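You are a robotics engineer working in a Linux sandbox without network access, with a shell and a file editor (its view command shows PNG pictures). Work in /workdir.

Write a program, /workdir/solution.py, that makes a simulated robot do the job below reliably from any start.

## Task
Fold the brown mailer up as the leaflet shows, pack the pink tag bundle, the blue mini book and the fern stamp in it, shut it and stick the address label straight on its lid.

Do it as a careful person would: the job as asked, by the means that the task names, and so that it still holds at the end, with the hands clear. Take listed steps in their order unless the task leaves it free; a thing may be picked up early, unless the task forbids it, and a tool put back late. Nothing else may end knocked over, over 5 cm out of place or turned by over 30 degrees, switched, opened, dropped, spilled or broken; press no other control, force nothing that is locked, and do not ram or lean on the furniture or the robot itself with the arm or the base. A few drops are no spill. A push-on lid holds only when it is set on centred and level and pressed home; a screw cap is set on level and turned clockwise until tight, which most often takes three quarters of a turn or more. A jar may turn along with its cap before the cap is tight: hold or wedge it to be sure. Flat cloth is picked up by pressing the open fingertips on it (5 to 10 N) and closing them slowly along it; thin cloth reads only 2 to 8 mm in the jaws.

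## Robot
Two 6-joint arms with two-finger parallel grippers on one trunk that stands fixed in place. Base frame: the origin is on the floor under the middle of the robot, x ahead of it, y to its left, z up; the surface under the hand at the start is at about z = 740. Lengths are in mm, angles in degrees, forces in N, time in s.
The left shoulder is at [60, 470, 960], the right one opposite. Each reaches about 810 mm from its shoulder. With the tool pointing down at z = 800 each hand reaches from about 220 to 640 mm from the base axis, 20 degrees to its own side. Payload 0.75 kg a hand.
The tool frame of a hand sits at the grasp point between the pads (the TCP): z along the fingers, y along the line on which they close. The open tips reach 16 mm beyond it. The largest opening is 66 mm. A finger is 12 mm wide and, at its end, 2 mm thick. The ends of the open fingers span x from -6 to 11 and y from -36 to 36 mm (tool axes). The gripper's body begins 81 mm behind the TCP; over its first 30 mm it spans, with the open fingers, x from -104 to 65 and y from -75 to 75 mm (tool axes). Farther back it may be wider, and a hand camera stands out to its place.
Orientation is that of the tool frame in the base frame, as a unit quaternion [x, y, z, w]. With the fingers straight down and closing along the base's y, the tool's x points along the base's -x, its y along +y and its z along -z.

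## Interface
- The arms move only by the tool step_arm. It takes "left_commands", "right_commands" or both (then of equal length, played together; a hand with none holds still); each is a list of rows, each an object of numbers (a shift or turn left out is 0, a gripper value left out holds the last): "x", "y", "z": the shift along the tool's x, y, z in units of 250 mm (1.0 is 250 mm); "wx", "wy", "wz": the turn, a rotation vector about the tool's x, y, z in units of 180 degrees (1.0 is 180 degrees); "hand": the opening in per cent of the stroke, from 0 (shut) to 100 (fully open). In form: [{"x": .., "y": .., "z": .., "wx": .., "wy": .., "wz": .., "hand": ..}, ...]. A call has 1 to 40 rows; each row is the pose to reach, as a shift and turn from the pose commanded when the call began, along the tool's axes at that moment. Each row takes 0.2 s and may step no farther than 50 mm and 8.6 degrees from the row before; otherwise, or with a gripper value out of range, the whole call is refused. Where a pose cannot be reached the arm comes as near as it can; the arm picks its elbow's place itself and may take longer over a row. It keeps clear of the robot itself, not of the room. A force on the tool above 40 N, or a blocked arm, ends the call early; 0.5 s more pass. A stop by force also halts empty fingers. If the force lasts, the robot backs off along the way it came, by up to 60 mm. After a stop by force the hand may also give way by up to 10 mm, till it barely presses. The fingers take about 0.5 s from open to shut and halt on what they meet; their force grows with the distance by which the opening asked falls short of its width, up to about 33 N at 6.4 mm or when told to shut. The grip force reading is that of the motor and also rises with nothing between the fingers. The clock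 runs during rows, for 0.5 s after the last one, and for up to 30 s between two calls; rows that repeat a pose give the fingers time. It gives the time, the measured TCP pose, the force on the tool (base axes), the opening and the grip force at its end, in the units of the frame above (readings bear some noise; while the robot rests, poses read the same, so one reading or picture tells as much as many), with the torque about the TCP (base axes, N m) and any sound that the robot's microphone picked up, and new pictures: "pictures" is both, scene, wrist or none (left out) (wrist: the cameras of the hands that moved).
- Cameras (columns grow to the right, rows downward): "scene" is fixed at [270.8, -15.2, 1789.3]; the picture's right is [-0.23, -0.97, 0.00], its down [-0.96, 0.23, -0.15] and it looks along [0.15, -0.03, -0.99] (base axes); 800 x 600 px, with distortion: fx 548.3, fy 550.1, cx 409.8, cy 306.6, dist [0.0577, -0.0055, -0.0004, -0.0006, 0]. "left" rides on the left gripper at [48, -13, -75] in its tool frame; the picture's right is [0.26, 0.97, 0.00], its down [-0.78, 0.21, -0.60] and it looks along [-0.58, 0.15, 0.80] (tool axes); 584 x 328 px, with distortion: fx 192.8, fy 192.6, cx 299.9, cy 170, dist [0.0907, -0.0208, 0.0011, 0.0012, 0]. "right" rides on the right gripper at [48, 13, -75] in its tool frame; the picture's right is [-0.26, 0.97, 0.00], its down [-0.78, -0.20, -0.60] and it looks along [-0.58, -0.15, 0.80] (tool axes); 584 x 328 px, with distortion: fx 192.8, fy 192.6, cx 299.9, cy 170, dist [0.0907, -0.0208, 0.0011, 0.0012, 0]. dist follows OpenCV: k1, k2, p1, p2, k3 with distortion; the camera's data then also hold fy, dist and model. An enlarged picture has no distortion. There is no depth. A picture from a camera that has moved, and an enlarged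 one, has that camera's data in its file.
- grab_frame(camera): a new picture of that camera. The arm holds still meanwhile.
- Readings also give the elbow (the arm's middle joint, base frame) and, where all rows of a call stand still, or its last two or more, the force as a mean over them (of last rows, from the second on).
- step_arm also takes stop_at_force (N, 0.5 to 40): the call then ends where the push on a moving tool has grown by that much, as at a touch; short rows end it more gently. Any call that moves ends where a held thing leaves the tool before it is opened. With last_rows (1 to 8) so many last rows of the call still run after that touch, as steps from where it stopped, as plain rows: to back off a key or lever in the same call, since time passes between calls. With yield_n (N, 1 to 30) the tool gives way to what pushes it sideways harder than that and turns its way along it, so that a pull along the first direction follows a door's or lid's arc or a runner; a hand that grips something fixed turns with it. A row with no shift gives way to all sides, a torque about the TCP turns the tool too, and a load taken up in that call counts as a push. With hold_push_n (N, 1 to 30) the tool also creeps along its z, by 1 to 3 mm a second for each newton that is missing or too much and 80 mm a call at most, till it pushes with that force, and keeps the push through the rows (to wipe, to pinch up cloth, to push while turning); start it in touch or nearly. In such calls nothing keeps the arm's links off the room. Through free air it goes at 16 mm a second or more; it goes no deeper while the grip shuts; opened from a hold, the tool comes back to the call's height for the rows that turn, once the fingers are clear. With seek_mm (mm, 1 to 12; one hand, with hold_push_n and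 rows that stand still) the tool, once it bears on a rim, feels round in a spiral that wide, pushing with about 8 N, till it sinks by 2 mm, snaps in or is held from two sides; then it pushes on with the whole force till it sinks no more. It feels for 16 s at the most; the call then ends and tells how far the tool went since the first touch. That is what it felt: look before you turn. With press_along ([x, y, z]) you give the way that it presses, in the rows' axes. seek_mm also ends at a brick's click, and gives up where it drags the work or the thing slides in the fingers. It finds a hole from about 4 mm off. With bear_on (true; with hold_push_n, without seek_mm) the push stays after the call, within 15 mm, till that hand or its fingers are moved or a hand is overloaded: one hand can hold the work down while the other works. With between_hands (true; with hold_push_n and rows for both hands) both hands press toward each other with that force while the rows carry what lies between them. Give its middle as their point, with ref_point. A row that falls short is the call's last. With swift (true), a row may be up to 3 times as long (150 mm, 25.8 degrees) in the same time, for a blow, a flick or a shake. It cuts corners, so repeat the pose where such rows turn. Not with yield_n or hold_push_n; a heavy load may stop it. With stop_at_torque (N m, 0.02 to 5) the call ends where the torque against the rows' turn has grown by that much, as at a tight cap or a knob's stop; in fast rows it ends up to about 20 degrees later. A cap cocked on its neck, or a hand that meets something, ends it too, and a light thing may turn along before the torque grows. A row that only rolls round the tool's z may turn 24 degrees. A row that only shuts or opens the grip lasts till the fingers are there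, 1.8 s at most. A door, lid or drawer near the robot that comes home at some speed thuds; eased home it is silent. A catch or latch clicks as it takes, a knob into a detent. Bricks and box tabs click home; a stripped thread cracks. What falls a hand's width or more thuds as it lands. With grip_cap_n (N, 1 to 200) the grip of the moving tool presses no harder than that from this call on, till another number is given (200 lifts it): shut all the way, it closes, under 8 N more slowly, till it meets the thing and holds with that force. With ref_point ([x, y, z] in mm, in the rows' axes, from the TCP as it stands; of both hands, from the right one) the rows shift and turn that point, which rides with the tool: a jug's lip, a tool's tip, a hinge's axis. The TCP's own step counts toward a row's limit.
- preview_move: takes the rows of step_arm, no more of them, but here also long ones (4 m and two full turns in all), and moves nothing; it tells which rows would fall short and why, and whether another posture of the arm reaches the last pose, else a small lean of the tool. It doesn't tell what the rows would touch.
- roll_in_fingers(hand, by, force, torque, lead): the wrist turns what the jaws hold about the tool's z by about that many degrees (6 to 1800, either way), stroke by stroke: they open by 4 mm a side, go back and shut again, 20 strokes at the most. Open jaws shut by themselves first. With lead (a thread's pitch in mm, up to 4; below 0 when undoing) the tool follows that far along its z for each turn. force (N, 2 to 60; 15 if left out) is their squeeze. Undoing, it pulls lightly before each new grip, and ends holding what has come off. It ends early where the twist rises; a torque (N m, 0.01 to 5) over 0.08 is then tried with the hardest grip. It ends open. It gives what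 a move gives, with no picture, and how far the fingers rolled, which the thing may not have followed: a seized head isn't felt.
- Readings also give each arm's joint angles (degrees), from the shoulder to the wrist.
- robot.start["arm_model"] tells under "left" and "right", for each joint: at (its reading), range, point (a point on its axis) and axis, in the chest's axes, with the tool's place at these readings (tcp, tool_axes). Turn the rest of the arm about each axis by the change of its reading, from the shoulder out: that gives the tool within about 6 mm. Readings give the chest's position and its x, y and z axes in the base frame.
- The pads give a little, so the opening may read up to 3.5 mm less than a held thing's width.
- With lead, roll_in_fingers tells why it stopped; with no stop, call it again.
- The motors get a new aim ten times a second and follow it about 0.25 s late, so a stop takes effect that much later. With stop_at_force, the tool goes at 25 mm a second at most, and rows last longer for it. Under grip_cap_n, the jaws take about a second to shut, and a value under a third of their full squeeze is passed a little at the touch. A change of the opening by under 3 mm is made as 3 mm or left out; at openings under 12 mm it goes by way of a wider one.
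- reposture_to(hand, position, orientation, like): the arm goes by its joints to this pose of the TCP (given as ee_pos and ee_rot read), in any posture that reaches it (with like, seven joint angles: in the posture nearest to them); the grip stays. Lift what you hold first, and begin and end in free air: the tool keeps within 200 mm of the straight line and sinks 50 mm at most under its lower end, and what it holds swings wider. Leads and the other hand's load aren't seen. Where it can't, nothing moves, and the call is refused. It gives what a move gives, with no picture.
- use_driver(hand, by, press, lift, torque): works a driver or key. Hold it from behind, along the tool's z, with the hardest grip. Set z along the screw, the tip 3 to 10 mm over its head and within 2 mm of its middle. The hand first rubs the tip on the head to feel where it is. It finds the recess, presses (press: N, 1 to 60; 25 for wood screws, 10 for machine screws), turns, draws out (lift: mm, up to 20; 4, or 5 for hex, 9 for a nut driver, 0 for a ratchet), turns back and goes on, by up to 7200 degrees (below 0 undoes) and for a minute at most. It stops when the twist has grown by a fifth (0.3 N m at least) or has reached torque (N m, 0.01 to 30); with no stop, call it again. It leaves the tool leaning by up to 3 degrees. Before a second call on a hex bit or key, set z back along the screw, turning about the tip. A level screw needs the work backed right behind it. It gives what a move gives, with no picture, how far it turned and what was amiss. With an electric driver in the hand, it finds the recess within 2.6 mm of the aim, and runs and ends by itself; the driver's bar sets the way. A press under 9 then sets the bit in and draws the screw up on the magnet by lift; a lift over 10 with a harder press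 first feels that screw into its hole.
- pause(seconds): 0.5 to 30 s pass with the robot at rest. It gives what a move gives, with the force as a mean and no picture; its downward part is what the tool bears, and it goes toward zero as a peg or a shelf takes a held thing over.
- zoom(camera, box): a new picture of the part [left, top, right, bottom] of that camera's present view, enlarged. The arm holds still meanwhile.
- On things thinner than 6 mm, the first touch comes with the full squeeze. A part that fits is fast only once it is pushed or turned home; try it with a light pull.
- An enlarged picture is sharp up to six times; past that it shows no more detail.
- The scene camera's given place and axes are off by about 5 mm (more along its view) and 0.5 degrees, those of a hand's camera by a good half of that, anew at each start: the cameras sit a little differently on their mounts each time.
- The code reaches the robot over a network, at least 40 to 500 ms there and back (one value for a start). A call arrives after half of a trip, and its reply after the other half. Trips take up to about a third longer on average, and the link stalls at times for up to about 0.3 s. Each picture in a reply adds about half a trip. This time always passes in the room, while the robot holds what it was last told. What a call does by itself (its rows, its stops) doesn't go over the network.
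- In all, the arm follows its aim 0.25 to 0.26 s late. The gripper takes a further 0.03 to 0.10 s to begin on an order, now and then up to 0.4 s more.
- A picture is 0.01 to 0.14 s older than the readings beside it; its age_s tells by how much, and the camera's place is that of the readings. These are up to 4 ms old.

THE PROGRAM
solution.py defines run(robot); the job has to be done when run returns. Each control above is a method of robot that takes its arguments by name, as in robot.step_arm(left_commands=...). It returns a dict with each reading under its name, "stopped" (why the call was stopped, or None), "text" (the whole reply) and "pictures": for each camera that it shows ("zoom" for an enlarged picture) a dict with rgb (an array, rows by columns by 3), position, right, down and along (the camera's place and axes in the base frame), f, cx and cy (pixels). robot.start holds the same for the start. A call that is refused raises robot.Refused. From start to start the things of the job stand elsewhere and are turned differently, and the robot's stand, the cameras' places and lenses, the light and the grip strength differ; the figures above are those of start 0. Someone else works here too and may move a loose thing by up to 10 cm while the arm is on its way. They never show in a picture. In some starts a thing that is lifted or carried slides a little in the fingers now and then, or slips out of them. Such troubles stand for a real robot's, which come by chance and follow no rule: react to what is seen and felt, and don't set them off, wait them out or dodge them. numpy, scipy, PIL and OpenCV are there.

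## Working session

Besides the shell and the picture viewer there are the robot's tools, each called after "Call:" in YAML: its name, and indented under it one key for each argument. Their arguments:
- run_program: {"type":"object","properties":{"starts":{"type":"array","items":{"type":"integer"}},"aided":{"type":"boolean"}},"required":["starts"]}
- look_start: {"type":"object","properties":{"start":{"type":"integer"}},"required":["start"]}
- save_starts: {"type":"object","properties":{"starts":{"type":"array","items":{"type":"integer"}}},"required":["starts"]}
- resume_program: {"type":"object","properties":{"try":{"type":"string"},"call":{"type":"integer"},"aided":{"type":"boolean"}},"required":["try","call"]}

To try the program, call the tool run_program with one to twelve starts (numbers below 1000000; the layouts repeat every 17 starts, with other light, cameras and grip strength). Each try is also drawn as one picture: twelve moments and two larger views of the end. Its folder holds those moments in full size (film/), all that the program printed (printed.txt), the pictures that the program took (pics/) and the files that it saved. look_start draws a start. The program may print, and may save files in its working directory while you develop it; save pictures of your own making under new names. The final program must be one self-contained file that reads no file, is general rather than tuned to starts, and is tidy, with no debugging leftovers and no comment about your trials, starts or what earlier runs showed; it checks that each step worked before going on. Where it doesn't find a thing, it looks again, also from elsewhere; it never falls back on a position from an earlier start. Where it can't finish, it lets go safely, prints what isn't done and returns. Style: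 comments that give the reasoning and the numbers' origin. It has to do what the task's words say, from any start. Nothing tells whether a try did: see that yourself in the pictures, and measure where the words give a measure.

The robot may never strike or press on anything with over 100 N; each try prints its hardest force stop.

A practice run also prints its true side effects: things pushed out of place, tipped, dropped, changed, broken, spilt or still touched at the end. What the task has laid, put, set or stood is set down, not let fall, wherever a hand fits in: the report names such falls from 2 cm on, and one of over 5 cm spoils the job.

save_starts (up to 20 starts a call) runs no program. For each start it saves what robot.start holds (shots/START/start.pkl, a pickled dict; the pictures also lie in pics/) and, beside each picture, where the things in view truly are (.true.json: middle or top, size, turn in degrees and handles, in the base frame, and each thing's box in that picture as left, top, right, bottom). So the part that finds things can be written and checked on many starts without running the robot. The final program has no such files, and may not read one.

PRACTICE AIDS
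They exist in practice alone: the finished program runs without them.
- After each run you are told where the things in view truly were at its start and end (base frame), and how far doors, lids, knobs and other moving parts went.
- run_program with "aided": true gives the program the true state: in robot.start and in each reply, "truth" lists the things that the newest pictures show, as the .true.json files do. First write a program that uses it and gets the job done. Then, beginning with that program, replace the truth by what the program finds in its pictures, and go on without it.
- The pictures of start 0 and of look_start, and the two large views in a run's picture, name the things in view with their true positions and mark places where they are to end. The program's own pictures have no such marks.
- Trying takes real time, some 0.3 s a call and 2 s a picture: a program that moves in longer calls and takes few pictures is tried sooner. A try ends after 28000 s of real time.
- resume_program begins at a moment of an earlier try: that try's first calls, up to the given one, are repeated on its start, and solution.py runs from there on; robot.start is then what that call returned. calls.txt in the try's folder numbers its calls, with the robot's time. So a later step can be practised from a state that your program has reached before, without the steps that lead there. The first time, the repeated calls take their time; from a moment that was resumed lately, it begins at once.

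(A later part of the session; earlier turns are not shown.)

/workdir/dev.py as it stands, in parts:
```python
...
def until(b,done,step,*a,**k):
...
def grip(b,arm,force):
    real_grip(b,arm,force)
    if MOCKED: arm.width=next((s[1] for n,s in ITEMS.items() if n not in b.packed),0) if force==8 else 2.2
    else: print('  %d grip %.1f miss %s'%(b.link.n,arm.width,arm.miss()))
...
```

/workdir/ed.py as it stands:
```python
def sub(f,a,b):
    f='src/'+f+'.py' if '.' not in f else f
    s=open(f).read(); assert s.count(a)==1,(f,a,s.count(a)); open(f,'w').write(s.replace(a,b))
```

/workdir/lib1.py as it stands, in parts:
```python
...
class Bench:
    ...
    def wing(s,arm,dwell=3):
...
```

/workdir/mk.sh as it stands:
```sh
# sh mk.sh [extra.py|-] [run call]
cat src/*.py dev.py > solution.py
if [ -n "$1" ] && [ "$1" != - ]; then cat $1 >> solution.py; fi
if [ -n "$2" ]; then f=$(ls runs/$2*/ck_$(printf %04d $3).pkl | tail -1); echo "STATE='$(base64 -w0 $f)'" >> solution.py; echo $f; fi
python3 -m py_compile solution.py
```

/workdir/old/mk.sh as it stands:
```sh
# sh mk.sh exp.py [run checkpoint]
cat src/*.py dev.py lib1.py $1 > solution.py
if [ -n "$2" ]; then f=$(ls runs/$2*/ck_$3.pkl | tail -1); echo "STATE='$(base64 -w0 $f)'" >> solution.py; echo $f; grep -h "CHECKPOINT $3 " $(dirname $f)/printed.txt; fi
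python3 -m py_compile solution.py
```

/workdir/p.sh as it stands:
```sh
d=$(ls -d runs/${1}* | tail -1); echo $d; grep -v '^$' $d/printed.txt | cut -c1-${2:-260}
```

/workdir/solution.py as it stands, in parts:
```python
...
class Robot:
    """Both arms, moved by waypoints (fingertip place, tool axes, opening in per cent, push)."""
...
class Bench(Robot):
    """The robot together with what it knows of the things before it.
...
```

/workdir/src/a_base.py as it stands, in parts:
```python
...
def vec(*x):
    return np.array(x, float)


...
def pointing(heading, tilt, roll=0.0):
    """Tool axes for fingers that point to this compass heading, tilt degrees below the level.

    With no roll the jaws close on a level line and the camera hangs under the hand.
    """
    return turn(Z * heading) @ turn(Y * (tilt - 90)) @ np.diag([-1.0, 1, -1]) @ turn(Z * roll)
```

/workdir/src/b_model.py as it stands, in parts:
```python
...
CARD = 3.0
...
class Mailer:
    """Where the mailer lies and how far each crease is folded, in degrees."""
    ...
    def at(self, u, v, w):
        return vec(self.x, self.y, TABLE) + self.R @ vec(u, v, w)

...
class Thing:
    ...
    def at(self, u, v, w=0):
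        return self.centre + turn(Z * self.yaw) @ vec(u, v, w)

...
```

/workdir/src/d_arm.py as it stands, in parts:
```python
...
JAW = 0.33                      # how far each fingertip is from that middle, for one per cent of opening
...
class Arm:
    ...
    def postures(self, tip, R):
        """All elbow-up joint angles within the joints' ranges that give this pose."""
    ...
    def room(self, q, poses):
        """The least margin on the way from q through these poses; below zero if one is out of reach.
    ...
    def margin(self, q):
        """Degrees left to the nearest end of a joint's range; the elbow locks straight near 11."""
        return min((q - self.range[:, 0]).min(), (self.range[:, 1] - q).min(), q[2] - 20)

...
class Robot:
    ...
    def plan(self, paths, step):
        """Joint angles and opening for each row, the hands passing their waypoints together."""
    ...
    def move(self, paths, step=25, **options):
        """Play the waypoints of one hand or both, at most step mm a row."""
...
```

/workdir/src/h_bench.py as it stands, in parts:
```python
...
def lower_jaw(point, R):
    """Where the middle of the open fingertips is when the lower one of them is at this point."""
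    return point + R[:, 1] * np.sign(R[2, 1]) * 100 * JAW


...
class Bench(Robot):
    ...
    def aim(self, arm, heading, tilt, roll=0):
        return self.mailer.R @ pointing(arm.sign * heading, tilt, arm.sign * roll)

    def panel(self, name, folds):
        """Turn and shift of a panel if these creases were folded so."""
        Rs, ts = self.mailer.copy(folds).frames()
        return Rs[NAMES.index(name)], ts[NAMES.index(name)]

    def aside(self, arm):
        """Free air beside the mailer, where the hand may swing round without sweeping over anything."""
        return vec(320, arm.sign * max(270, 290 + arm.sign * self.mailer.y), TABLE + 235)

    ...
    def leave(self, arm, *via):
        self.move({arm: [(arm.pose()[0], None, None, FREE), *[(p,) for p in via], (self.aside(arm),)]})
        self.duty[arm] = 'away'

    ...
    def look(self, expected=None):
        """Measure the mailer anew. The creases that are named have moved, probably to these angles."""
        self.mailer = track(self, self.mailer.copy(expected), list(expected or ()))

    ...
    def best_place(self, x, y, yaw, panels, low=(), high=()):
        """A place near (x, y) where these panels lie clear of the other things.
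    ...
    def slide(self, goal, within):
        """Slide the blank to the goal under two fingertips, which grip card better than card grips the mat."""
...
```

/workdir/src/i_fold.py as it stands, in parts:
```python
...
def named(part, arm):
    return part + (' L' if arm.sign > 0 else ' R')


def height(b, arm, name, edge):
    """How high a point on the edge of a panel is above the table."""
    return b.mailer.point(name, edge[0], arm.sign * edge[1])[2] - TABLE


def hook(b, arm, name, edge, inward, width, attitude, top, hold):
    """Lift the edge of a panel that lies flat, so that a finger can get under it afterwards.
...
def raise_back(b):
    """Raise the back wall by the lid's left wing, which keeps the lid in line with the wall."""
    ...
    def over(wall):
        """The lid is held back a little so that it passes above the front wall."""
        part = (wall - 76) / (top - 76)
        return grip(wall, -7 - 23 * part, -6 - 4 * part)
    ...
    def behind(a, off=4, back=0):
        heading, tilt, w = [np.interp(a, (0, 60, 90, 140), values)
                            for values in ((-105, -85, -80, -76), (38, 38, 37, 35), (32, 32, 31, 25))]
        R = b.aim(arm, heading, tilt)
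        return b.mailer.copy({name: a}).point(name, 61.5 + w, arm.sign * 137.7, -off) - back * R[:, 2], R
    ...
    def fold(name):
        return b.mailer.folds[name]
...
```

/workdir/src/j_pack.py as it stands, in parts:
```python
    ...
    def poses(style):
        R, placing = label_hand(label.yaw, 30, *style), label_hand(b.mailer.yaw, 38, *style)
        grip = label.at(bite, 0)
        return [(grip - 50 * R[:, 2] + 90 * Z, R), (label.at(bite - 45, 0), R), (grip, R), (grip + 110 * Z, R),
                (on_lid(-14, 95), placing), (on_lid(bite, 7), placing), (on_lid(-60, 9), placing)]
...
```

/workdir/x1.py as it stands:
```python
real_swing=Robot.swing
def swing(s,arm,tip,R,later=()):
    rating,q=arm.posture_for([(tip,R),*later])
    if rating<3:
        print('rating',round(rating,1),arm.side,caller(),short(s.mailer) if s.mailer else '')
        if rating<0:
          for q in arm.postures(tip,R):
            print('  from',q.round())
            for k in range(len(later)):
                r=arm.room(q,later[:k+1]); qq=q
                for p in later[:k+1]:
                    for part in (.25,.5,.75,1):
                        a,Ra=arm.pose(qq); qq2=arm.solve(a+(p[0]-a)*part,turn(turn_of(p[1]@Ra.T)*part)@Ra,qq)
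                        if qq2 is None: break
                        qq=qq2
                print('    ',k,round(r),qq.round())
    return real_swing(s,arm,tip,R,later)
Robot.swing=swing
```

```bash
cd /workdir && python3 - <<'E'
from ed import sub
sub('i_fold','''    place = b.best_place(322, -10, 1, flat, high=[(70, 150, -290, -200)])
    b.slide(place, 9)
''','''    b.slide(b.best_place(322, -10, 1, flat), 9)
''')
sub('i_fold','''    b.slide(place, 14)
''','''    b.slide(b.best_place(322, -5, 1, ('inner L', 'inner R'), high=[(60, 170, -262, -200)]), 14)
''')
sub('i_fold','''[(behind(start, 16, 70)[0] + 40 * Z,), behind(start, 16, 40), behind(start, 16)]''','''[(behind(start, 16, 40)[0] + 70 * Z,), behind(start, 16, 18), behind(start, 16)]''')
sub('d_arm','''    def plan(self, paths, step):''','''    def plan(self, paths, step, partly):''')
sub('d_arm','''                    if q[arm] is None or arm.margin(q[arm]) < 0:
''','''                    if q[arm] is None or arm.margin(q[arm]) < 0:
                        if partly:
                            return rows
''')
sub('d_arm','''    def move(self, paths, step=25, **options):
        """Play the waypoints of one hand or both, at most step mm a row."""
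        rows = self.plan(paths, step)
''','''    def move(self, paths, step=25, partly=False, **options):
        """Play the waypoints of one hand or both, at most step mm a row; partly: as far as one hand can reach."""
        rows = self.plan(paths, step, partly)
''')
sub('h_bench','''(self.aside(arm),)]})
        self.duty[arm] = 'away'
''','''(self.aside(arm),)]}, partly=True)
        self.duty[arm] = 'away'
''')
E
sh mk.sh x1.py && (python3 mock.py 1 6 8 > /tmp/a.txt & python3 mock.py 11 9 10 > /tmp/b.txt; wait); cat /tmp/a.txt /tmp/b.txt | grep -v '^$\|The mailer is folded\|hands near' | cut -c1-170; sh mk.sh
```

```text
MOCK call 186 nudge_ear<fold_ear<fold_box right feeder -4
MOCK call 502 stick_label right platform [190. -53. 838.]
start 1 t 1116 calls 532
rating 2.2 left swing<roll_strip<build_side F=86 B=86 lid=-6 FeL=87 BeL=87 oL=50 tL=5 iL=20 FeR=87 BeR=87 @322,63,1.0
MOCK call 260 roll_strip<build_side<fold_box left limit [  43.   16.  122.   43.   28. -172.]
start 6 t 1112 calls 531
MOCK call 515 stick_label right platform [ 189. -117.  837.]
start 8 t 1139 calls 545
MOCK call 186 nudge_ear<fold_ear<fold_box right feeder -7
MOCK call 260 roll_strip<build_side<fold_box left limit [  45.   18.  119.   44.   28. -171.]
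MOCK call 480 stick_label right platform [ 190. -301.  814.]
MOCK call 501 stick_label right platform [190. -53. 838.]
start 11 t 1110 calls 531
  FAILED at 103 raise_back:1124>move:493>plan:486
start 9 t 218 calls 103
start 10 t 1117 calls 533
```

```bash
cd /workdir && sed -n 1124p solution.py; cat >> x1.py <<'E'
real_best=Bench.best_place
def best(s,*a,**k):
    m=real_best(s,*a,**k); print('place',a[:3],m.x,m.y); return m
Bench.best_place=best
real_plan=Robot.plan
def plan(s,*a):
    try: return real_plan(s,*a)
    except Failed as e: print(e); raise
Robot.plan=plan
E
sh mk.sh x1.py && (python3 mock.py 9 > /tmp/a.txt & python3 mock.py 11  > /tmp/b.txt; wait); cat /tmp/a.txt /tmp/b.txt | grep -v '^$\|The mailer is folded\|hands near' | cut -c1-170
```

```text
        b.move({arm: under[:2]})
place (397, -10, 0) 397 -82
place (322, -10, 1) 322 -82
the left hand cannot reach [520.  59. 835.]
  FAILED at 103 raise_back:1124>move:493>plan:1760>plan:486
start 9 t 218 calls 103
place (397, -10, 0) 397 38
place (322, -10, 1) 322 18
place (322, -5, 1) 322 51
MOCK call 186 nudge_ear<fold_ear<fold_box right feeder -7
place (322, 51, 0) 322 47
MOCK call 260 roll_strip<build_side<fold_box left limit [  45.   18.  119.   44.   28. -171.]
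place (330, 25, 0) 330 29
MOCK call 480 stick_label right platform [ 190. -301.  814.]
MOCK call 501 stick_label right platform [190. -53. 838.]
start 11 t 1110 calls 531
```

```bash
cd /workdir && python3 - <<'E'
from ed import sub
sub('i_fold','''        heading, tilt, w = [np.interp(a, (0, 60, 90, 140), values)
                            for values in ((-105, -85, -80, -76), (38, 38, 37, 35), (32, 32, 31, 25))]
''','''        """Steep at first, to keep the camera above the feeder; then flat, to pass under the wing."""
        heading, tilt, w = [np.interp(a, (0, 30, 60, 90, 140), values) for values in
                            ((-105, -95, -85, -80, -76), (52, 43, 38, 37, 35), (32, 32, 32, 31, 25))]
''')
sub('i_fold','[under[1], grip(0, 0, 40), over(76), over(top), over(104)]','[*under, grip(0, 0, 40), over(76), over(top), over(104)]')
sub('i_fold','[under[1], grip(45, 26), grip(91, 5), grip(55, 15)]','[*under, grip(45, 26), grip(91, 5), grip(55, 15)]')
E
sh mk.sh x1.py && (python3 mock.py 9 > /tmp/a.txt & python3 mock.py 11  > /tmp/b.txt; wait); cat /tmp/a.txt /tmp/b.txt | grep -v '^$\|The mailer is folded\|hands near' | cut -c1-170
```

```text
place (397, -10, 0) 397 -82
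place (322, -10, 1) 322 -82
rating -1.3 left swing<raise_back<fold_box F=86 wL=10 @322,-82,1.0
  from [  9. -11. 130.  54.  64. -17.]
     0 23 [29. 47. 72. 57. 50. -5.]
     1 16 [ 29.  54.  70.  62.  47. -12.]
     2 15 [ 30.  55.  69.  62.  46. -11.]
     3 12 [32. 58. 63. 60. 46. -6.]
     4 12 [ 31.  57.  67.  65.  46. -12.]
     5 12 [  29.   49.   95.  112.   78. -126.]
     6 -31 [  42.   43.  122.  123.   75. -206.]
     7 -31 [  33.   43.  107.  114.   77. -152.]
     8 -31 [  -3.   14.  135.   82.   95. -149.]
  from [   9.  -11.  130. -126.  -64.  163.]
     0 0 [  29.   47.   72. -122.  -50.  175.]
     1 0 [  29.   54.   70. -118.  -47.  168.]
     2 0 [  30.   55.   69. -118.  -46.  169.]
     3 0 [  32.   58.   63. -120.  -46.  174.]
     4 0 [  31.   57.   67. -115.  -46.  168.]
     5 0 [ 29.  49.  95. -68. -78.  53.]
     6 0 [ 42.  43. 122. -57. -75. -26.]
     7 0 [ 33.  43. 107. -66. -77.  28.]
     8 0 [ -3.  14. 135. -98. -95.  31.]
the left hand cannot reach [520.  59. 835.]
  FAILED at 103 raise_back:1124>move:493>plan:1761>plan:486
start 9 t 218 calls 103
place (397, -10, 0) 397 38
place (322, -10, 1) 322 18
place (322, -5, 1) 322 51
place (322, 51, 0) 322 47
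MOCK call 260 roll_strip<build_side<fold_box left limit [  45.   18.  119.   44.   28. -171.]
place (330, 25, 0) 330 29
MOCK call 480 stick_label right platform [ 190. -301.  814.]
MOCK call 501 stick_label right platform [190. -53. 838.]
start 11 t 1110 calls 531
```

```bash
cd /workdir && cat > t8.py <<'E'
from t5 import *
class Lk: start=pickle.load(open('shots/9/start.pkl','rb'))
b=Bench(Lk); arm=b.left
print(arm.range)
for skew in (-20,-10,0,10,20):
  row=[]
  for y in (-95,-82,-40,0,30,50):
    b.mailer=Mailer(322,y,1)
    def grip(wall, lid, wing, opening=0):
        R, t = b.panel('wing L', {'back': wall, 'lid': lid, 'wing L': wing})
        return R @ vec(200, 119.7, JAW * opening or CARD / 2) + t, R @ pointing(-90+skew, 0, -90), opening
    top=159
    def over(wall):
        part = (wall - 76) / (top - 76)
        return grip(wall, -7 - 23 * part, -6 - 4 * part)
    R = b.aim(arm, -90+skew, 42, -90)
    under = [(lower_jaw(b.at(arm, 200, v, w), R), R) for v, w in ((160, 70), (155, 8), (150, 3.5), (120, 3.5))]
    P=[(b.aside(arm),R),*under, grip(0, 0, 40),grip(20,7,27),over(76), over(top), over(104)]
    row.append(round(max([arm.room(q,P[1:]) for q in arm.postures(*P[0])],default=-99)))
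  print(skew,row)
E
python3 t8.py
```

```text
[[-175.  175.]
 [-104.   70.]
 [   2.  178.]
 [-175.  175.]
 [-105.  126.]
 [-175.  175.]]
-20 [-99, -99, -4, 2, 6, 7]
-10 [-5, -2, 5, 10, 14, 15]
0 [-2, 0, 6, 11, 14, 16]
10 [-5, -3, 4, 8, 9, 8]
20 [-27, -28, -32, -35, -1, -2]
```

```bash
cd /workdir && python3 - <<'E'
from ed import sub
sub('i_fold','''def raise_back(b):
    """Raise the back wall by the lid's left wing, which keeps the lid in line with the wall."""
    arm, other, edge = b.left, b.right, (200, 145.2)
    if height(b, arm, 'wing L', edge) < 7:
        return hook(b, arm, 'wing L', edge, (0, -1), 63.5, (-90, 68, -90), 30, ((200, 20), None))
''','''def raise_back(b, arm):
    """Raise the back wall by a wing of the lid, which keeps the lid in line with the wall."""
    other, name, edge = b.other(arm), named('wing', arm), (200, 145.2)
    if height(b, arm, name, edge) < 7:
        return hook(b, arm, name, edge, (0, -1), 63.5, (-90, 68, -90), 30, ((200, 20), None))
''')
sub('i_fold','''        R, t = b.panel('wing L', {'back': wall, 'lid': lid, 'wing L': wing})
        return R @ vec(200, 119.7, JAW * opening or CARD / 2) + t, R @ pointing(-90, 0, -90), opening
''','''        R, t = b.panel(name, {'back': wall, 'lid': lid, name: wing})
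        return (R @ vec(200, arm.sign * 119.7, JAW * opening or CARD / 2) + t,
                R @ pointing(-90 * arm.sign, 0, -90 * arm.sign), opening)
''')
sub('i_fold',"folds['lid'], folds['wing L'])","folds['lid'], folds[name])")
sub('i_fold',"'lid': -6, 'wing L': 0}","'lid': -6, name: 0}")
sub('i_fold','''    b.until(lambda: fold('back') > 70, lambda: raise_back(b), 9)
''','''    nearer = b.left if b.mailer.y > -40 else b.right
    b.until(lambda: fold('back') > 70, lambda: raise_back(b, nearer), 9)
''')
E
sh mk.sh x1.py && (python3 mock.py 9 0 3 > /tmp/a.txt & python3 mock.py 4 13 16 > /tmp/b.txt; wait); cat /tmp/a.txt /tmp/b.txt | grep -v '^$\|The mailer is folded\|hands near' | cut -c1-170; sh mk.sh
```

```text
place (397, -10, 0) 397 -82
place (322, -10, 1) 322 -82
MOCK call 86 hook<raise_back<fold_box left limit [50. 66. 42. -1. 34.  1.]
rating -2.3 right swing<raise_back<fold_box F=86 wR=10 @322,-82,1.0
  from [-13.  -9. 129.  47.  80. -31.]
     0 30 [ 11.  39.  87.  58.  60. -23.]
     1 23 [ 12.  47.  86.  62.  56. -30.]
     2 22 [ 12.  48.  86.  62.  56. -30.]
     3 21 [ 16.  49.  83.  63.  54. -27.]
     4 21 [ 14.  49.  85.  65.  56. -31.]
     5 21 [   8.   45.  106.   92.   91. -130.]
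     6 -40 [  13.   41.  136.   93.   83. -215.]
     7 -40 [   9.   39.  119.   91.   90. -157.]
     8 -40 [ -22.   18.  129.   64.  106. -150.]
  from [ -13.   -9.  129. -133.  -80.  149.]
     0 18 [  11.   39.   87. -122.  -60.  157.]
     1 18 [  12.   47.   86. -118.  -56.  150.]
     2 18 [  12.   48.   86. -118.  -56.  150.]
     3 18 [  16.   49.   83. -117.  -54.  153.]
     4 18 [  14.   49.   85. -115.  -56.  149.]
     5 14 [  8.  45. 106. -88. -91.  50.]
     6 14 [ 13.  41. 136. -87. -83. -35.]
     7 14 [  9.  39. 119. -89. -90.  23.]
     8 -1 [ -22.   18.  129. -116. -106.   30.]
  FAILED at 102 raise_back:1124>enter:833>swing:1755>swing:520
start 9 t 216 calls 102
place (397, -10, 0) 397 -26
place (322, -10, 1) 322 -18
place (322, -5, 1) 322 -21
place (322, -18, 0) 322 -22
place (330, 25, 0) 330 25
MOCK call 488 stick_label right platform [ 189. -117.  837.]
start 0 t 1087 calls 518
place (397, -10, 0) 397 -22
place (322, -10, 1) 322 -22
place (322, -5, 1) 322 -21
place (322, -22, 0) 322 -22
place (330, 25, 0) 330 25
start 3 t 1090 calls 518
place (397, -10, 0) 397 -14
place (322, -10, 1) 322 -22
place (322, -5, 1) 322 -21
place (322, -22, 0) 322 -62
place (330, 25, 0) 330 25
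rating 3.0 right swing<stick_label F=86 B=86 lid=91 flap=88 FeL=87 BeL=87 wL=100 oL=90 tL=82 iL=98 FeR=87 BeR=87 wR=100 oR=90 tR=82 iR=98 @366,-20,0.0
MOCK call 481 stick_label right limit [-54.   7. 174. -84. -71. 112.]
MOCK call 481 stick_label right platform [ 184. -491.  838.]
MOCK call 502 stick_label right platform [ 189. -117.  837.]
start 4 t 1116 calls 532
place (397, -10, 0) 397 -10
place (322, -10, 1) 322 -10
place (322, -5, 1) 322 -5
place (322, -10, 0) 322 -30
place (330, 25, 0) 330 25
start 13 t 1115 calls 532
place (397, -10, 0) 397 -10
place (322, -10, 1) 322 -10
place (322, -5, 1) 322 -5
place (322, -10, 0) 322 -50
place (330, 25, 0) 330 41
start 16 t 1113 calls 532
```

```bash
cd /workdir && python3 - <<'E'
from ed import sub
sub('h_bench','[*poses, (self.aside(arm), poses[-1][1])])','poses)')
E
sh mk.sh x1.py && (python3 mock.py 9 6 > /tmp/a.txt & python3 mock.py 11 1 > /tmp/b.txt; wait); cat /tmp/a.txt /tmp/b.txt | grep -v '^$\|The mailer is folded\|hands near\|^place' | cut -c1-170; sh mk.sh
```

```text
MOCK call 86 hook<raise_back<fold_box left limit [50. 66. 42. -1. 34.  1.]
MOCK call 119 raise_back<fold_box right feeder -1
MOCK call 119 raise_back<fold_box right limit [ -15.   22.  128. -111. -101.   28.]
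MOCK call 144 fold_ear<fold_box left limit [ 70.  66.  32. -31.  92. 107.]
MOCK call 488 stick_label right platform [188. -76. 832.]
start 9 t 1097 calls 518
rating 2.2 left swing<roll_strip<build_side F=86 B=86 lid=-6 FeL=87 BeL=87 oL=50 tL=5 iL=20 FeR=87 BeR=87 @322,63,1.0
MOCK call 260 roll_strip<build_side<fold_box left limit [  43.   16.  122.   43.   28. -172.]
MOCK call 501 stick_label right platform [190. -53. 838.]
start 6 t 1112 calls 531
MOCK call 260 roll_strip<build_side<fold_box left limit [  45.   18.  119.   44.   28. -171.]
MOCK call 480 stick_label right platform [ 190. -301.  814.]
MOCK call 501 stick_label right platform [190. -53. 838.]
start 11 t 1110 calls 531
start 1 t 1116 calls 532
```

```bash
cd /workdir && python3 - <<'E'
from ed import sub
sub('i_fold','''    b.leave(arm, tip - 60 * R[:, 2])
    b.look({'back': 86''','''    b.leave(arm, tip - 45 * R[:, 2], tip - 45 * R[:, 2] + 90 * Z)
    b.look({'back': 86''')
E
sh mk.sh && python3 mock.py 9 | tail -4
```

```text
MOCK call 488 stick_label right platform [188. -76. 832.]
The mailer is folded, packed, shut and labelled.

start 9 t 1098 calls 518
```

Call:
run_program:
  starts: [0,9,11]
  aided: true

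```text
start 0: the program ran to its end; ended at 572 s after 338 calls; force stops 0; side effects: none; picture: runs/048_start0/film.png
truly, at the start (base frame, mm): brown mailer middle [313.0, -26.0, 741.0], turned -113.0 degrees; pink tag bundle middle [476.0, 286.0, 748.0], turned -85.0 degrees; brown mailer inside top [317.0, -27.0, 743.0], turned -113.0 degrees; blue mini book middle [567.0, 329.0, 748.0], turned -153.0 degrees; fern stamp middle [393.0, 274.0, 748.0], turned 42.0 degrees; address label middle [495.0, -374.0, 815.0], turned -71.0 degrees; brown mailer left inner wall middle [394.0, 167.0, 741.0], turned to 0.0 degrees (shut 90.0, open 0.0); brown mailer left wall top middle [379.0, 131.0, 741.0], turned to 0.0 degrees (shut 90.0, open 0.0); brown mailer right back ear middle [357.0, -172.0, 741.0], turned to 0.0 degrees (shut 90.0, open 0.0); brown mailer right outer wall middle [263.0, -146.0, 741.0], turned to 0.0 degrees (shut 90.0, open 0.0); brown mailer back wall middle [404.0, -64.0, 741.0], turned to -0.0 degrees (shut 90.0, open 0.0); brown mailer right wall top middle [248.0, -182.0, 741.0], turned to 0.0 degrees (shut 90.0, open 0.0); brown mailer left outer wall middle [363.0, 94.0, 741.0], turned to 0.0 degrees (shut 90.0, open 0.0); brown mailer right inner wall middle [233.0, -219.0, 741.0], turned to 0.0 degrees (shut 90.0, open 0.0); brown mailer right lid wing middle [451.0, -202.0, 741.0], turned to 0.0 degrees (shut 90.0, open 0.0); brown mailer right front ear middle [179.0, -97.0, 741.0], turned to -0.0 degrees (shut 90.0, open 0.0)
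truly, at the end (base frame, mm): brown mailer middle [386.0, -28.0, 742.0], turned -112.0 degrees; pink tag bundle middle [476.0, 286.0, 748.0], turned -85.0 degrees; brown mailer inside top [390.0, -30.0, 743.0], turned -112.0 degrees; blue mini book middle [567.0, 329.0, 748.0], turned -153.0 degrees; fern stamp middle [393.0, 274.0, 748.0], turned 42.0 degrees; address label middle [495.0, -374.0, 815.0], turned -71.0 degrees; brown mailer right inner wall middle [307.0, -222.0, 742.0], turned to -0.0 degrees (shut 90.0, open 0.0); brown mailer right wall top middle [322.0, -185.0, 742.0], turned to 0.0 degrees (shut 90.0, open 0.0); brown mailer left front ear middle [342.0, 117.0, 742.0], turned to 0.0 degrees (shut 90.0, open 0.0); label feeder middle [531.0, -362.0, 777.0], turned -71.0 degrees; brown mailer right outer wall middle [337.0, -148.0, 742.0], turned to 0.0 degrees (shut 90.0, open 0.0); brown mailer left inner wall middle [466.0, 165.0, 742.0], turned to -0.0 degrees (shut 90.0, open 0.0); brown mailer right back ear middle [431.0, -174.0, 742.0], turned to 0.0 degrees (shut 90.0, open 0.0); brown mailer left wall top middle [451.0, 129.0, 742.0], turned to 0.0 degrees (shut 90.0, open 0.0); brown mailer left outer wall middle [436.0, 92.0, 742.0], turned to 0.0 degrees (shut 90.0, open 0.0); brown mailer right front ear middle [252.0, -100.0, 742.0], turned to 0.0 degrees (shut 90.0, open 0.0)
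truly, parts that move: brown mailer left inner wall turns from 90 (shut) to 0 (open) degrees: 0 at the start, 0 to 0 on the way, -0 at the end; brown mailer left wall top turns from 90 (shut) to 0 (open) degrees: 0 at the start, 0 to 0 on the way, 0 at the end; brown mailer right back ear turns from 90 (shut) to 0 (open) degrees: 0 at the start, 0 to 0 on the way, 0 at the end; brown mailer right outer wall turns from 90 (shut) to 0 (open) degrees: 0 at the start, 0 to 0 on the way, 0 at the end; brown mailer back wall turns from 90 (shut) to 0 (open) degrees: -0 at the start, -0 to -0 on the way, -0 at the end; brown mailer right wall top turns from 90 (shut) to 0 (open) degrees: 0 at the start, 0 to 0 on the way, 0 at the end; brown mailer left outer wall turns from 90 (shut) to 0 (open) degrees: 0 at the start, 0 to 0 on the way, 0 at the end; brown mailer right inner wall turns from 90 (shut) to 0 (open) degrees: 0 at the start, 0 to 0 on the way, -0 at the end

start 9: the program ran to its end; ended at 680 s after 326 calls; force stops 0; side effects: none; picture: runs/048_start9/film.png
truly, at the start (base frame, mm): brown mailer middle [366.0, -118.0, 741.0], turned -114.0 degrees; pink tag bundle middle [452.0, 308.0, 748.0], turned 137.0 degrees; brown mailer inside top [369.0, -120.0, 743.0], turned -114.0 degrees; blue mini book middle [579.0, 289.0, 748.0], turned 81.0 degrees; fern stamp middle [362.0, 216.0, 748.0], turned 84.0 degrees; address label middle [424.0, -454.0, 815.0], turned -60.0 degrees; brown mailer left inner wall middle [450.0, 73.0, 741.0], turned to 0.0 degrees (shut 90.0, open 0.0); brown mailer left wall top middle [434.0, 37.0, 741.0], turned to 0.0 degrees (shut 90.0, open 0.0); brown mailer left front ear middle [324.0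, 28.0, 741.0], turned to -0.0 degrees (shut 90.0, open 0.0); brown mailer left outer wall middle [418.0, 1.0, 741.0], turned to 0.0 degrees (shut 90.0, open 0.0); brown mailer front wall middle [276.0, -79.0, 741.0], turned to 0.0 degrees (shut 90.0, open 0.0); brown mailer left back ear middle [501.0, -50.0, 741.0], turned to 0.0 degrees (shut 90.0, open 0.0); brown mailer right front ear middle [230.0, -187.0, 741.0], turned to -0.0 degrees (shut 90.0, open 0.0); brown mailer right outer wall middle [313.0, -237.0, 741.0], turned to 0.0 degrees (shut 90.0, open 0.0); brown mailer right wall top middle [297.0, -274.0, 741.0], turned to 0.0 degrees (shut 90.0, open 0.0); brown mailer back wall middle [455.0, -158.0, 741.0], turned to -0.0 degrees (shut 90.0, open 0.0)
truly, at the end (base frame, mm): brown mailer middle [407.0, -73.0, 741.0], turned -112.0 degrees; pink tag bundle middle [452.0, 308.0, 748.0], turned 137.0 degrees; brown mailer inside top [411.0, -75.0, 743.0], turned -112.0 degrees; blue mini book middle [579.0, 289.0, 748.0], turned 81.0 degrees; fern stamp middle [362.0, 216.0, 748.0], turned 84.0 degrees; address label middle [424.0, -454.0, 815.0], turned -60.0 degrees; label feeder middle [457.0, -435.0, 777.0], turned -60.0 degrees; brown mailer right inner wall middle [329.0, -267.0, 742.0], turned to -0.0 degrees (shut 90.0, open 0.0); brown mailer right wall top middle [343.0, -231.0, 742.0], turned to 0.0 degrees (shut 90.0, open 0.0); brown mailer right outer wall middle [358.0, -194.0, 742.0], turned to 0.0 degrees (shut 90.0, open 0.0); brown mailer right back ear middle [452.0, -219.0, 742.0], turned to 0.0 degrees (shut 90.0, open 0.0); brown mailer left front ear middle [361.0, 72.0, 742.0], turned to 0.0 degrees (shut 90.0, open 0.0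); brown mailer left inner wall middle [485.0, 120.0, 742.0], turned to -0.0 degrees (shut 90.0, open 0.0); brown mailer right front ear middle [273.0, -146.0, 742.0], turned to 0.0 degrees (shut 90.0, open 0.0); brown mailer left wall top middle [471.0, 84.0, 742.0], turned to 0.0 degrees (shut 90.0, open 0.0); brown mailer right lid wing middle [546.0, -248.0, 742.0], turned to 0.0 degrees (shut 90.0, open 0.0)
truly, parts that move: brown mailer left inner wall turns from 90 (shut) to 0 (open) degrees: 0 at the start, 0 to 0 on the way, -0 at the end; brown mailer left wall top turns from 90 (shut) to 0 (open) degrees: 0 at the start, 0 to 0 on the way, 0 at the end; brown mailer left front ear turns from 90 (shut) to 0 (open) degrees: -0 at the start, -0 to -0 on the way, 0 at the end; brown mailer left outer wall turns from 90 (shut) to 0 (open) degrees: 0 at the start, 0 to 0.1 on the way, -0 at the end; brown mailer front wall turns from 90 (shut) to 0 (open) degrees: 0 at the start, 0 to 0.1 on the way, 0 at the end; brown mailer left back ear turns from 90 (shut) to 0 (open) degrees: 0 at the start, 0 to 0 on the way, 0 at the end; brown mailer right front ear turns from 90 (shut) to 0 (open) degrees: -0 at the start, -0 to -0 on the way, 0 at the end; brown mailer right outer wall turns from 90 (shut) to 0 (open) degrees: 0 at the start, 0 to 0 on the way, 0 at the end

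start 11: the program ran to its end; ended at 527 s after 318 calls; force stops 0; side effects: none; picture: runs/048_start11/film.png
truly, at the start (base frame, mm): brown mailer middle [289.0, -8.0, 741.0], turned -91.0 degrees; pink tag bundle middle [397.0, 358.0, 748.0], turned -95.0 degrees; brown mailer inside top [293.0, -8.0, 743.0], turned -91.0 degrees; blue mini book middle [518.0, 405.0, 748.0], turned 115.0 degrees; fern stamp middle [317.0, 384.0, 748.0], turned 22.0 degrees; address label middle [415.0, -287.0, 815.0], turned -93.0 degrees; brown mailer left inner wall middle [291.0, 202.0, 741.0], turned to 0.0 degrees (shut 90.0, open 0.0); brown mailer left wall top middle [290.0, 162.0, 741.0], turned to 0.0 degrees (shut 90.0, open 0.0); brown mailer front wall middle [191.0, -7.0, 741.0], turned to 0.0 degrees (shut 90.0, open 0.0); brown mailer back wall middle [387.0, -9.0, 741.0], turned to -0.0 degrees (shut 90.0, open 0.0); brown mailer right outer wall middle [287.0, -138.0, 741.0], turned to 0.0 degrees (shut 90.0, open 0.0); brown mailer left outer wall middle [290.0, 122.0, 741.0], turned to 0.0 degrees (shut 90.0, open 0.0); brown mailer right front ear middle [191.0, -124.0, 741.0], turned to -0.0 degrees (shut 90.0, open 0.0); brown mailer right back ear middle [384.0, -126.0, 741.0], turned to 0.0 degrees (shut 90.0, open 0.0); brown mailer left front ear middle [193.0, 111.0, 741.0], turned to -0.0 degrees (shut 90.0, open 0.0); brown mailer left back ear middle [386.0, 109.0, 741.0], turned to 0.0 degrees (shut 90.0, open 0.0)
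truly, at the end (base frame, mm): brown mailer middle [373.0, 35.0, 742.0], turned -107.0 degrees; pink tag bundle middle [397.0, 358.0, 748.0], turned -95.0 degrees; brown mailer inside top [377.0, 34.0, 743.0], turned -107.0 degrees; blue mini book middle [518.0, 405.0, 748.0], turned 115.0 degrees; fern stamp middle [317.0, 384.0, 748.0], turned 22.0 degrees; address label middle [415.0, -287.0, 815.0], turned -93.0 degrees; label feeder middle [453.0, -289.0, 777.0], turned -93.0 degrees; brown mailer right inner wall middle [311.0, -164.0, 742.0], turned to -0.0 degrees (shut 90.0, open 0.0); brown mailer left inner wall middle [436.0, 235.0, 742.0], turned to -0.0 degrees (shut 90.0, open 0.0); brown mailer right wall top middle [323.0, -127.0, 742.0], turned to 0.0 degrees (shut 90.0, open 0.0); brown mailer left front ear middle [316.0, 176.0, 742.0], turned to 0.2 degrees (shut 90.0, open 0.0); brown mailer left wall top middle [424.0, 197.0, 742.0], turned to 0.0 degrees (shut 90.0, open 0.0); brown mailer right outer wall middle [335.0, -89.0, 742.0], turned to 0.0 degrees (shut 90.0, open 0.0); brown mailer left outer wall middle [412.0, 159.0, 742.0], turned to 0.0 degrees (shut 90.0, open 0.0); brown mailer right back ear middle [430.0, -106.0, 742.0], turned to 0.0 degrees (shut 90.0, open 0.0); brown mailer right front ear middle [246.0, -48.0, 742.0], turned to 0.0 degrees (shut 90.0, open 0.0)
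truly, parts that move: brown mailer left inner wall turns from 90 (shut) to 0 (open) degrees: 0 at the start, 0 to 0 on the way, -0 at the end; brown mailer left wall top turns from 90 (shut) to 0 (open) degrees: 0 at the start, 0 to 0 on the way, 0 at the end; brown mailer front wall turns from 90 (shut) to 0 (open) degrees: 0 at the start, 0 to 0.1 on the way, 0.1 at the end; brown mailer back wall turns from 90 (shut) to 0 (open) degrees: -0 at the start, -0 to -0 on the way, 0 at the end; brown mailer right outer wall turns from 90 (shut) to 0 (open) degrees: 0 at the start, 0 to 0 on the way, 0 at the end; brown mailer left outer wall turns from 90 (shut) to 0 (open) degrees: 0 at the start, 0 to 0 on the way, 0 at the end; brown mailer right front ear turns from 90 (shut) to 0 (open) degrees: -0 at the start, -0 to -0 on the way, 0 at the end; brown mailer right back ear turns from 90 (shut) to 0 (open) degrees: 0 at the start, 0 to 0 on the way, 0 at the end
```

```bash
cd /workdir; for k in 0 9 11; do sh p.sh 048_start$k 200 | head -40; done; ls -la --time-style=full-iso runs/048_start*/printed.txt runs/048_start*/pics/001* runs/048_start*/solution.py
```

```text
runs/048_start0
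survey  @316,-25,-23.1 [ 3.3  0.8 -0.1] [ 0.1  0.1  0.1  0.7 -1.6 -1.7] [-1.3 -0.2  0.   3.7  0.   2.3]
73 find_item pink tag bundle (array([480., 287., 748.]), -85) None
74 find_item blue mini book (array([571., 329., 748.]), -153) None
75 find_item fern stamp (array([397., 275., 748.]), 42) None
76 find_label address label (array([ 498., -373.,  815.]), 19) None
94 115s slide<fold_box:  @384,-17,-6.1
110 142s slide<fold_box:  @395,-22,-3.1
127 170s slide<fold_box:  @397,-27,-0.1
133 179s moved<hold<hook:  @397,-27,-0.1
150 214s hook<raise_front<fold_box:  @396,-27,-1.1
155 222s moved<hold<hook:  @396,-26,-1.1
170 257s hook<raise_front<fold_box:  @394,-28,-4.1
178 267s moved<hold<hook:  @394,-28,-4.1
193 301s hook<raise_front<fold_box:  @393,-28,-6.1
201 312s moved<hold<hook:  @394,-28,-6.1
218 347s hook<raise_front<fold_box:  @392,-29,-8.1
224 356s moved<hold<hook:  @392,-29,-8.1
242 392s hook<raise_front<fold_box:  @391,-27,-11.1
250 403s moved<hold<hook:  @391,-27,-11.1
267 438s hook<raise_front<fold_box:  @391,-28,-14.1
272 446s moved<hold<hook:  @391,-27,-14.1
289 481s hook<raise_front<fold_box:  @391,-27,-17.1
295 490s moved<hold<hook:  @392,-27,-17.1
312 525s hook<raise_front<fold_box:  @391,-28,-19.1
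320 535s moved<hold<hook:  @391,-27,-19.1
338 571s hook<raise_front<fold_box:  @389,-27,-22.1
Stopped: no progress. Not done: folding the mailer, packing the pink tag bundle, packing the blue mini book, packing the fern stamp, shutting the mailer, sticking the label on, smoothing the label.
runs/048_start9
survey  @357,-118,-23.8 [-8.6  0.3  0.2] [ 0.7 -0.   0.3 -1.6  1.7 -3.3] [ 1.3  0.3 -0.3 -3.1  2.1 -3.7]
73 find_item pink tag bundle (array([442., 309., 748.]), 137) None
74 find_item blue mini book (array([569., 290., 748.]), 81) None
75 find_item fern stamp (array([352., 216., 748.]), 84) None
76 find_label address label (array([ 417., -453.,  815.]), 30) None
95 153s slide<fold_box:  @399,-80,-3.8
110 185s slide<fold_box:  @397,-80,-0.8
118 199s moved<hold<hook:  @398,-79,-0.8
136 242s hook<raise_front<fold_box:  @397,-81,-1.8
142 254s moved<hold<hook:  @398,-80,-1.8
160 298s hook<raise_front<fold_box:  @399,-79,-4.8
165 308s moved<hold<hook:  @399,-78,-4.8
180 348s hook<raise_front<fold_box:  @397,-80,-6.8
187 361s moved<hold<hook:  @397,-79,-6.8
204 403s hook<raise_front<fold_box:  @396,-80,-8.8
212 416s moved<hold<hook:  @398,-77,-8.8
230 460s hook<raise_front<fold_box:  @399,-77,-11.8
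238 473s moved<hold<hook:  @399,-76,-11.8
253 513s hook<raise_front<fold_box:  @397,-77,-14.8
259 524s moved<hold<hook:  @398,-76,-14.8
276 566s hook<raise_front<fold_box:  @399,-76,-17.8
282 578s moved<hold<hook:  @400,-75,-17.8
300 621s hook<raise_front<fold_box:  @398,-74,-19.8
308 634s moved<hold<hook:  @400,-73,-19.8
326 677s hook<raise_front<fold_box:  @398,-72,-21.8
Stopped: no progress. Not done: folding the mailer, packing the pink tag bundle, packing the blue mini book, packing the fern stamp, shutting the mailer, sticking the label on, smoothing the label.
runs/048_start11
survey  @287,-7,-0.8 [-2.   1.2  0.2] [ 1.5  0.5 -0.5 -3.4  0.1 -0.9] [-0.1  0.   0.3  0.2 -0.   2.4]
73 find_item pink tag bundle (array([394., 360., 748.]), -95) None
74 find_item blue mini book (array([515., 407., 748.]), 115) None
75 find_item fern stamp (array([314., 385., 748.]), 22) None
76 find_label address label (array([ 414., -285.,  815.]), -3) None
95 112s slide<fold_box:  @387,36,0.2
111 137s slide<fold_box:  @396,39,0.2
118 147s moved<hold<hook:  @396,39,0.2
135 182s hook<raise_front<fold_box:  @393,37,-1.8
142 191s moved<hold<hook:  @393,38,-1.8
160 227s hook<raise_front<fold_box:  @390,37,-3.8
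166 236s moved<hold<hook:  @391,37,-3.8
184 271s hook<raise_front<fold_box:  @390,37,-5.8
190 280s moved<hold<hook:  @390,37,-5.8
205 313s hook<raise_front<fold_box:  @386,37,-7.8
210 321s moved<hold<hook:  @386,37,-7.8
226 354s hook<raise_front<fold_box:  @382,35,-8.8
231 362s moved<hold<hook:  @383,36,-8.8
249 397s hook<raise_front<fold_box:  @377,35,-10.8
255 406s moved<hold<hook:  @377,36,-10.8
272 440s hook<raise_front<fold_box:  @376,36,-12.8
277 448s moved<hold<hook:  @376,36,-12.8
293 482s hook<raise_front<fold_box:  @373,36,-14.8
301 492s moved<hold<hook:  @373,36,-14.8
318 526s hook<raise_front<fold_box:  @371,36,-16.8
Stopped: no progress. Not done: folding the mailer, packing the pink tag bundle, packing the blue mini book, packing the fern stamp, shutting the mailer, sticking the label on, smoothing the label.
-rw-r--r-- 1 agent agent  5522 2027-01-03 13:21:45.788544221 +0000 runs/048_start0/printed.txt
-rw-r--r-- 1 agent agent 83997 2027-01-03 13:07:18.266013421 +0000 runs/048_start0/solution.py
-rw-r--r-- 1 agent agent  5454 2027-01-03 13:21:06.761607807 +0000 runs/048_start11/printed.txt
-rw-r--r-- 1 agent agent 83997 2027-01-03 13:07:19.493785549 +0000 runs/048_start11/solution.py
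-rw-r--r-- 1 agent agent  5481 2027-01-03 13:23:47.752998957 +0000 runs/048_start9/printed.txt
-rw-r--r-- 1 agent agent 83997 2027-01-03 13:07:18.445746960 +0000 runs/048_start9/solution.pyls: cannot access 'runs/048_start*/pics/001*': No such file or directory
```

```bash
cd /workdir && ls runs/048_start11/film; sed -n 112,136p runs/048_start11/calls.txt; grep -l "def front" runs/0*/solution.py | head -3; grep -h -A3 "  hook" runs/02[1-6]*/printed.txt | head -30 | cut -c1-200
```

```text
00_0s.png
01_21s.png
02_54s.png
03_72s.png
04_88s.png
05_117s.png
06_165s.png
07_210s.png
08_296s.png
09_369s.png
10_484s.png
11_527s.png
112 139.9 s reposture_to
113 144.1 s step_arm
114 145.0 s step_arm
115 145.7 s step_arm
116 147.6 s step_arm
117 147.8 s zoom
118 147.9 s zoom
119 150.3 s reposture_to
120 154.1 s step_arm
121 154.8 s step_arm
122 155.6 s step_arm
123 157.0 s step_arm
124 159.8 s step_arm
125 165.3 s step_arm
126 168.2 s step_arm
127 171.3 s step_arm
128 176.3 s step_arm
129 178.7 s reposture_to
130 179.4 s step_arm
131 181.2 s reposture_to
132 182.3 s step_arm
133 182.4 s zoom
134 182.5 s zoom
135 182.6 s zoom
136 184.4 s reposture_to
runs/019_start16/solution.py
runs/020_start16/solution.py
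runs/021_start16/solution.py
  hook [-1.8  2.2 -0.2] [-1.   2.1  0.5] [16.6  9.3 -2.8] [-7.6  0.9  0.3]
108 hooked  front=2 @391,-21,741 y-3 t0
112 look   @390,-21,741 y-3 t0
  hook [-2.2  2.4  0.8] [-1.9  3.1  0.6] [ 2.1  6.1 -5.1] [-8.7 -1.9 -0.1]
129 hooked  front=44 @389,-22,741 y-5 t0
133 look   @389,-23,742 y-6 t0
142 84  tip [-37.  42.  58.] err [-4.1 -3.4 -0.4] F [-9.  6.  1.] front=79 @391,-22,741 y-7 t0
--
  hook [-0.7  0.3 -1.7] [-0.5 -0.8 -0.4] [-0.1 -0.   1.1] [-1.7  4.1 -0.3]
194 hooked  wingL=31 @302,-13,742 y-1 t0
198 look   @303,-13,742 y-1 t0
213 under  tip [201. 101.  28.] err [ 0.8  2.9 -0.4] F [-7.  5.  2.] front=80 wingL=17 @303,-12,741 y-1 t0
--
  hook [-3.1  1.2 -1.8] [-2.2  1.1 -1.1] [-1.9  0.6  1.4] [-3.   3.  -0.5]
214 hooked  wingL=33 @303,-12,742 y-1 t0
220 look front=91 frontearL=-34 frontearR=-34 @303,-12 y-1 ? []
232 under  tip [202. 102.  26.] err [ 2.   3.8 -1.7] F [-6.  4.  2.] front=93 frontearR=-34 wingL=15 @303,-11,741 y-1 t0
--
  hook [ 0.8  1.4 -1.4] [ 1.4  1.4 -1.2] [1.6 0.9 1.4] [-1.7  5.9  0.5]
212 hooked  wingL=32 @302,-10,742 y-1 t0
218 look front=84 frontearL=-4 frontearR=-4 @302,-10 y-1 ? []
231 under  tip [200. 101.  26.] err [ 0.2  2.9 -2.5] F [-6.  4.  3.] front=84 frontearR=-4 wingL=15 @302,-10,741 y-1 t0
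--
  hook [ 1.4  0.  -0.2] [ 1.6 -0.2  0. ] [ 1.7  1.9 -0. ] [-2.1  2.6  0.2]
342 hooked  back=69 backearL=78 front=82 frontearR=-4 innerL=34 topL=14 @296,-8,741 y-6 t0
348 look front=83 back=70 lid=-3 frontearL=87 backearL=78 wingL=6 innerL=12 frontearR=-4 @296,-7 y-6 ? ['back ear R']
363 2a (232, 8)  tip [ 13. 208.  21.] err [ 3.1  5.1 -2.8] F [-3.  5.  2.] back=69 backearL=78 front=82 frontearR=-4 innerL=13 @296,-7,741 y-6 t0
--
  hook [-0.3  0.4 -1.7] [-0.1 -0.1 -1.2] [ 1.1 -0.3  2. ] [-1.7  3.3  0.3]
214 hooked  wingL=32 @302,-13,742 y-1 t0
```

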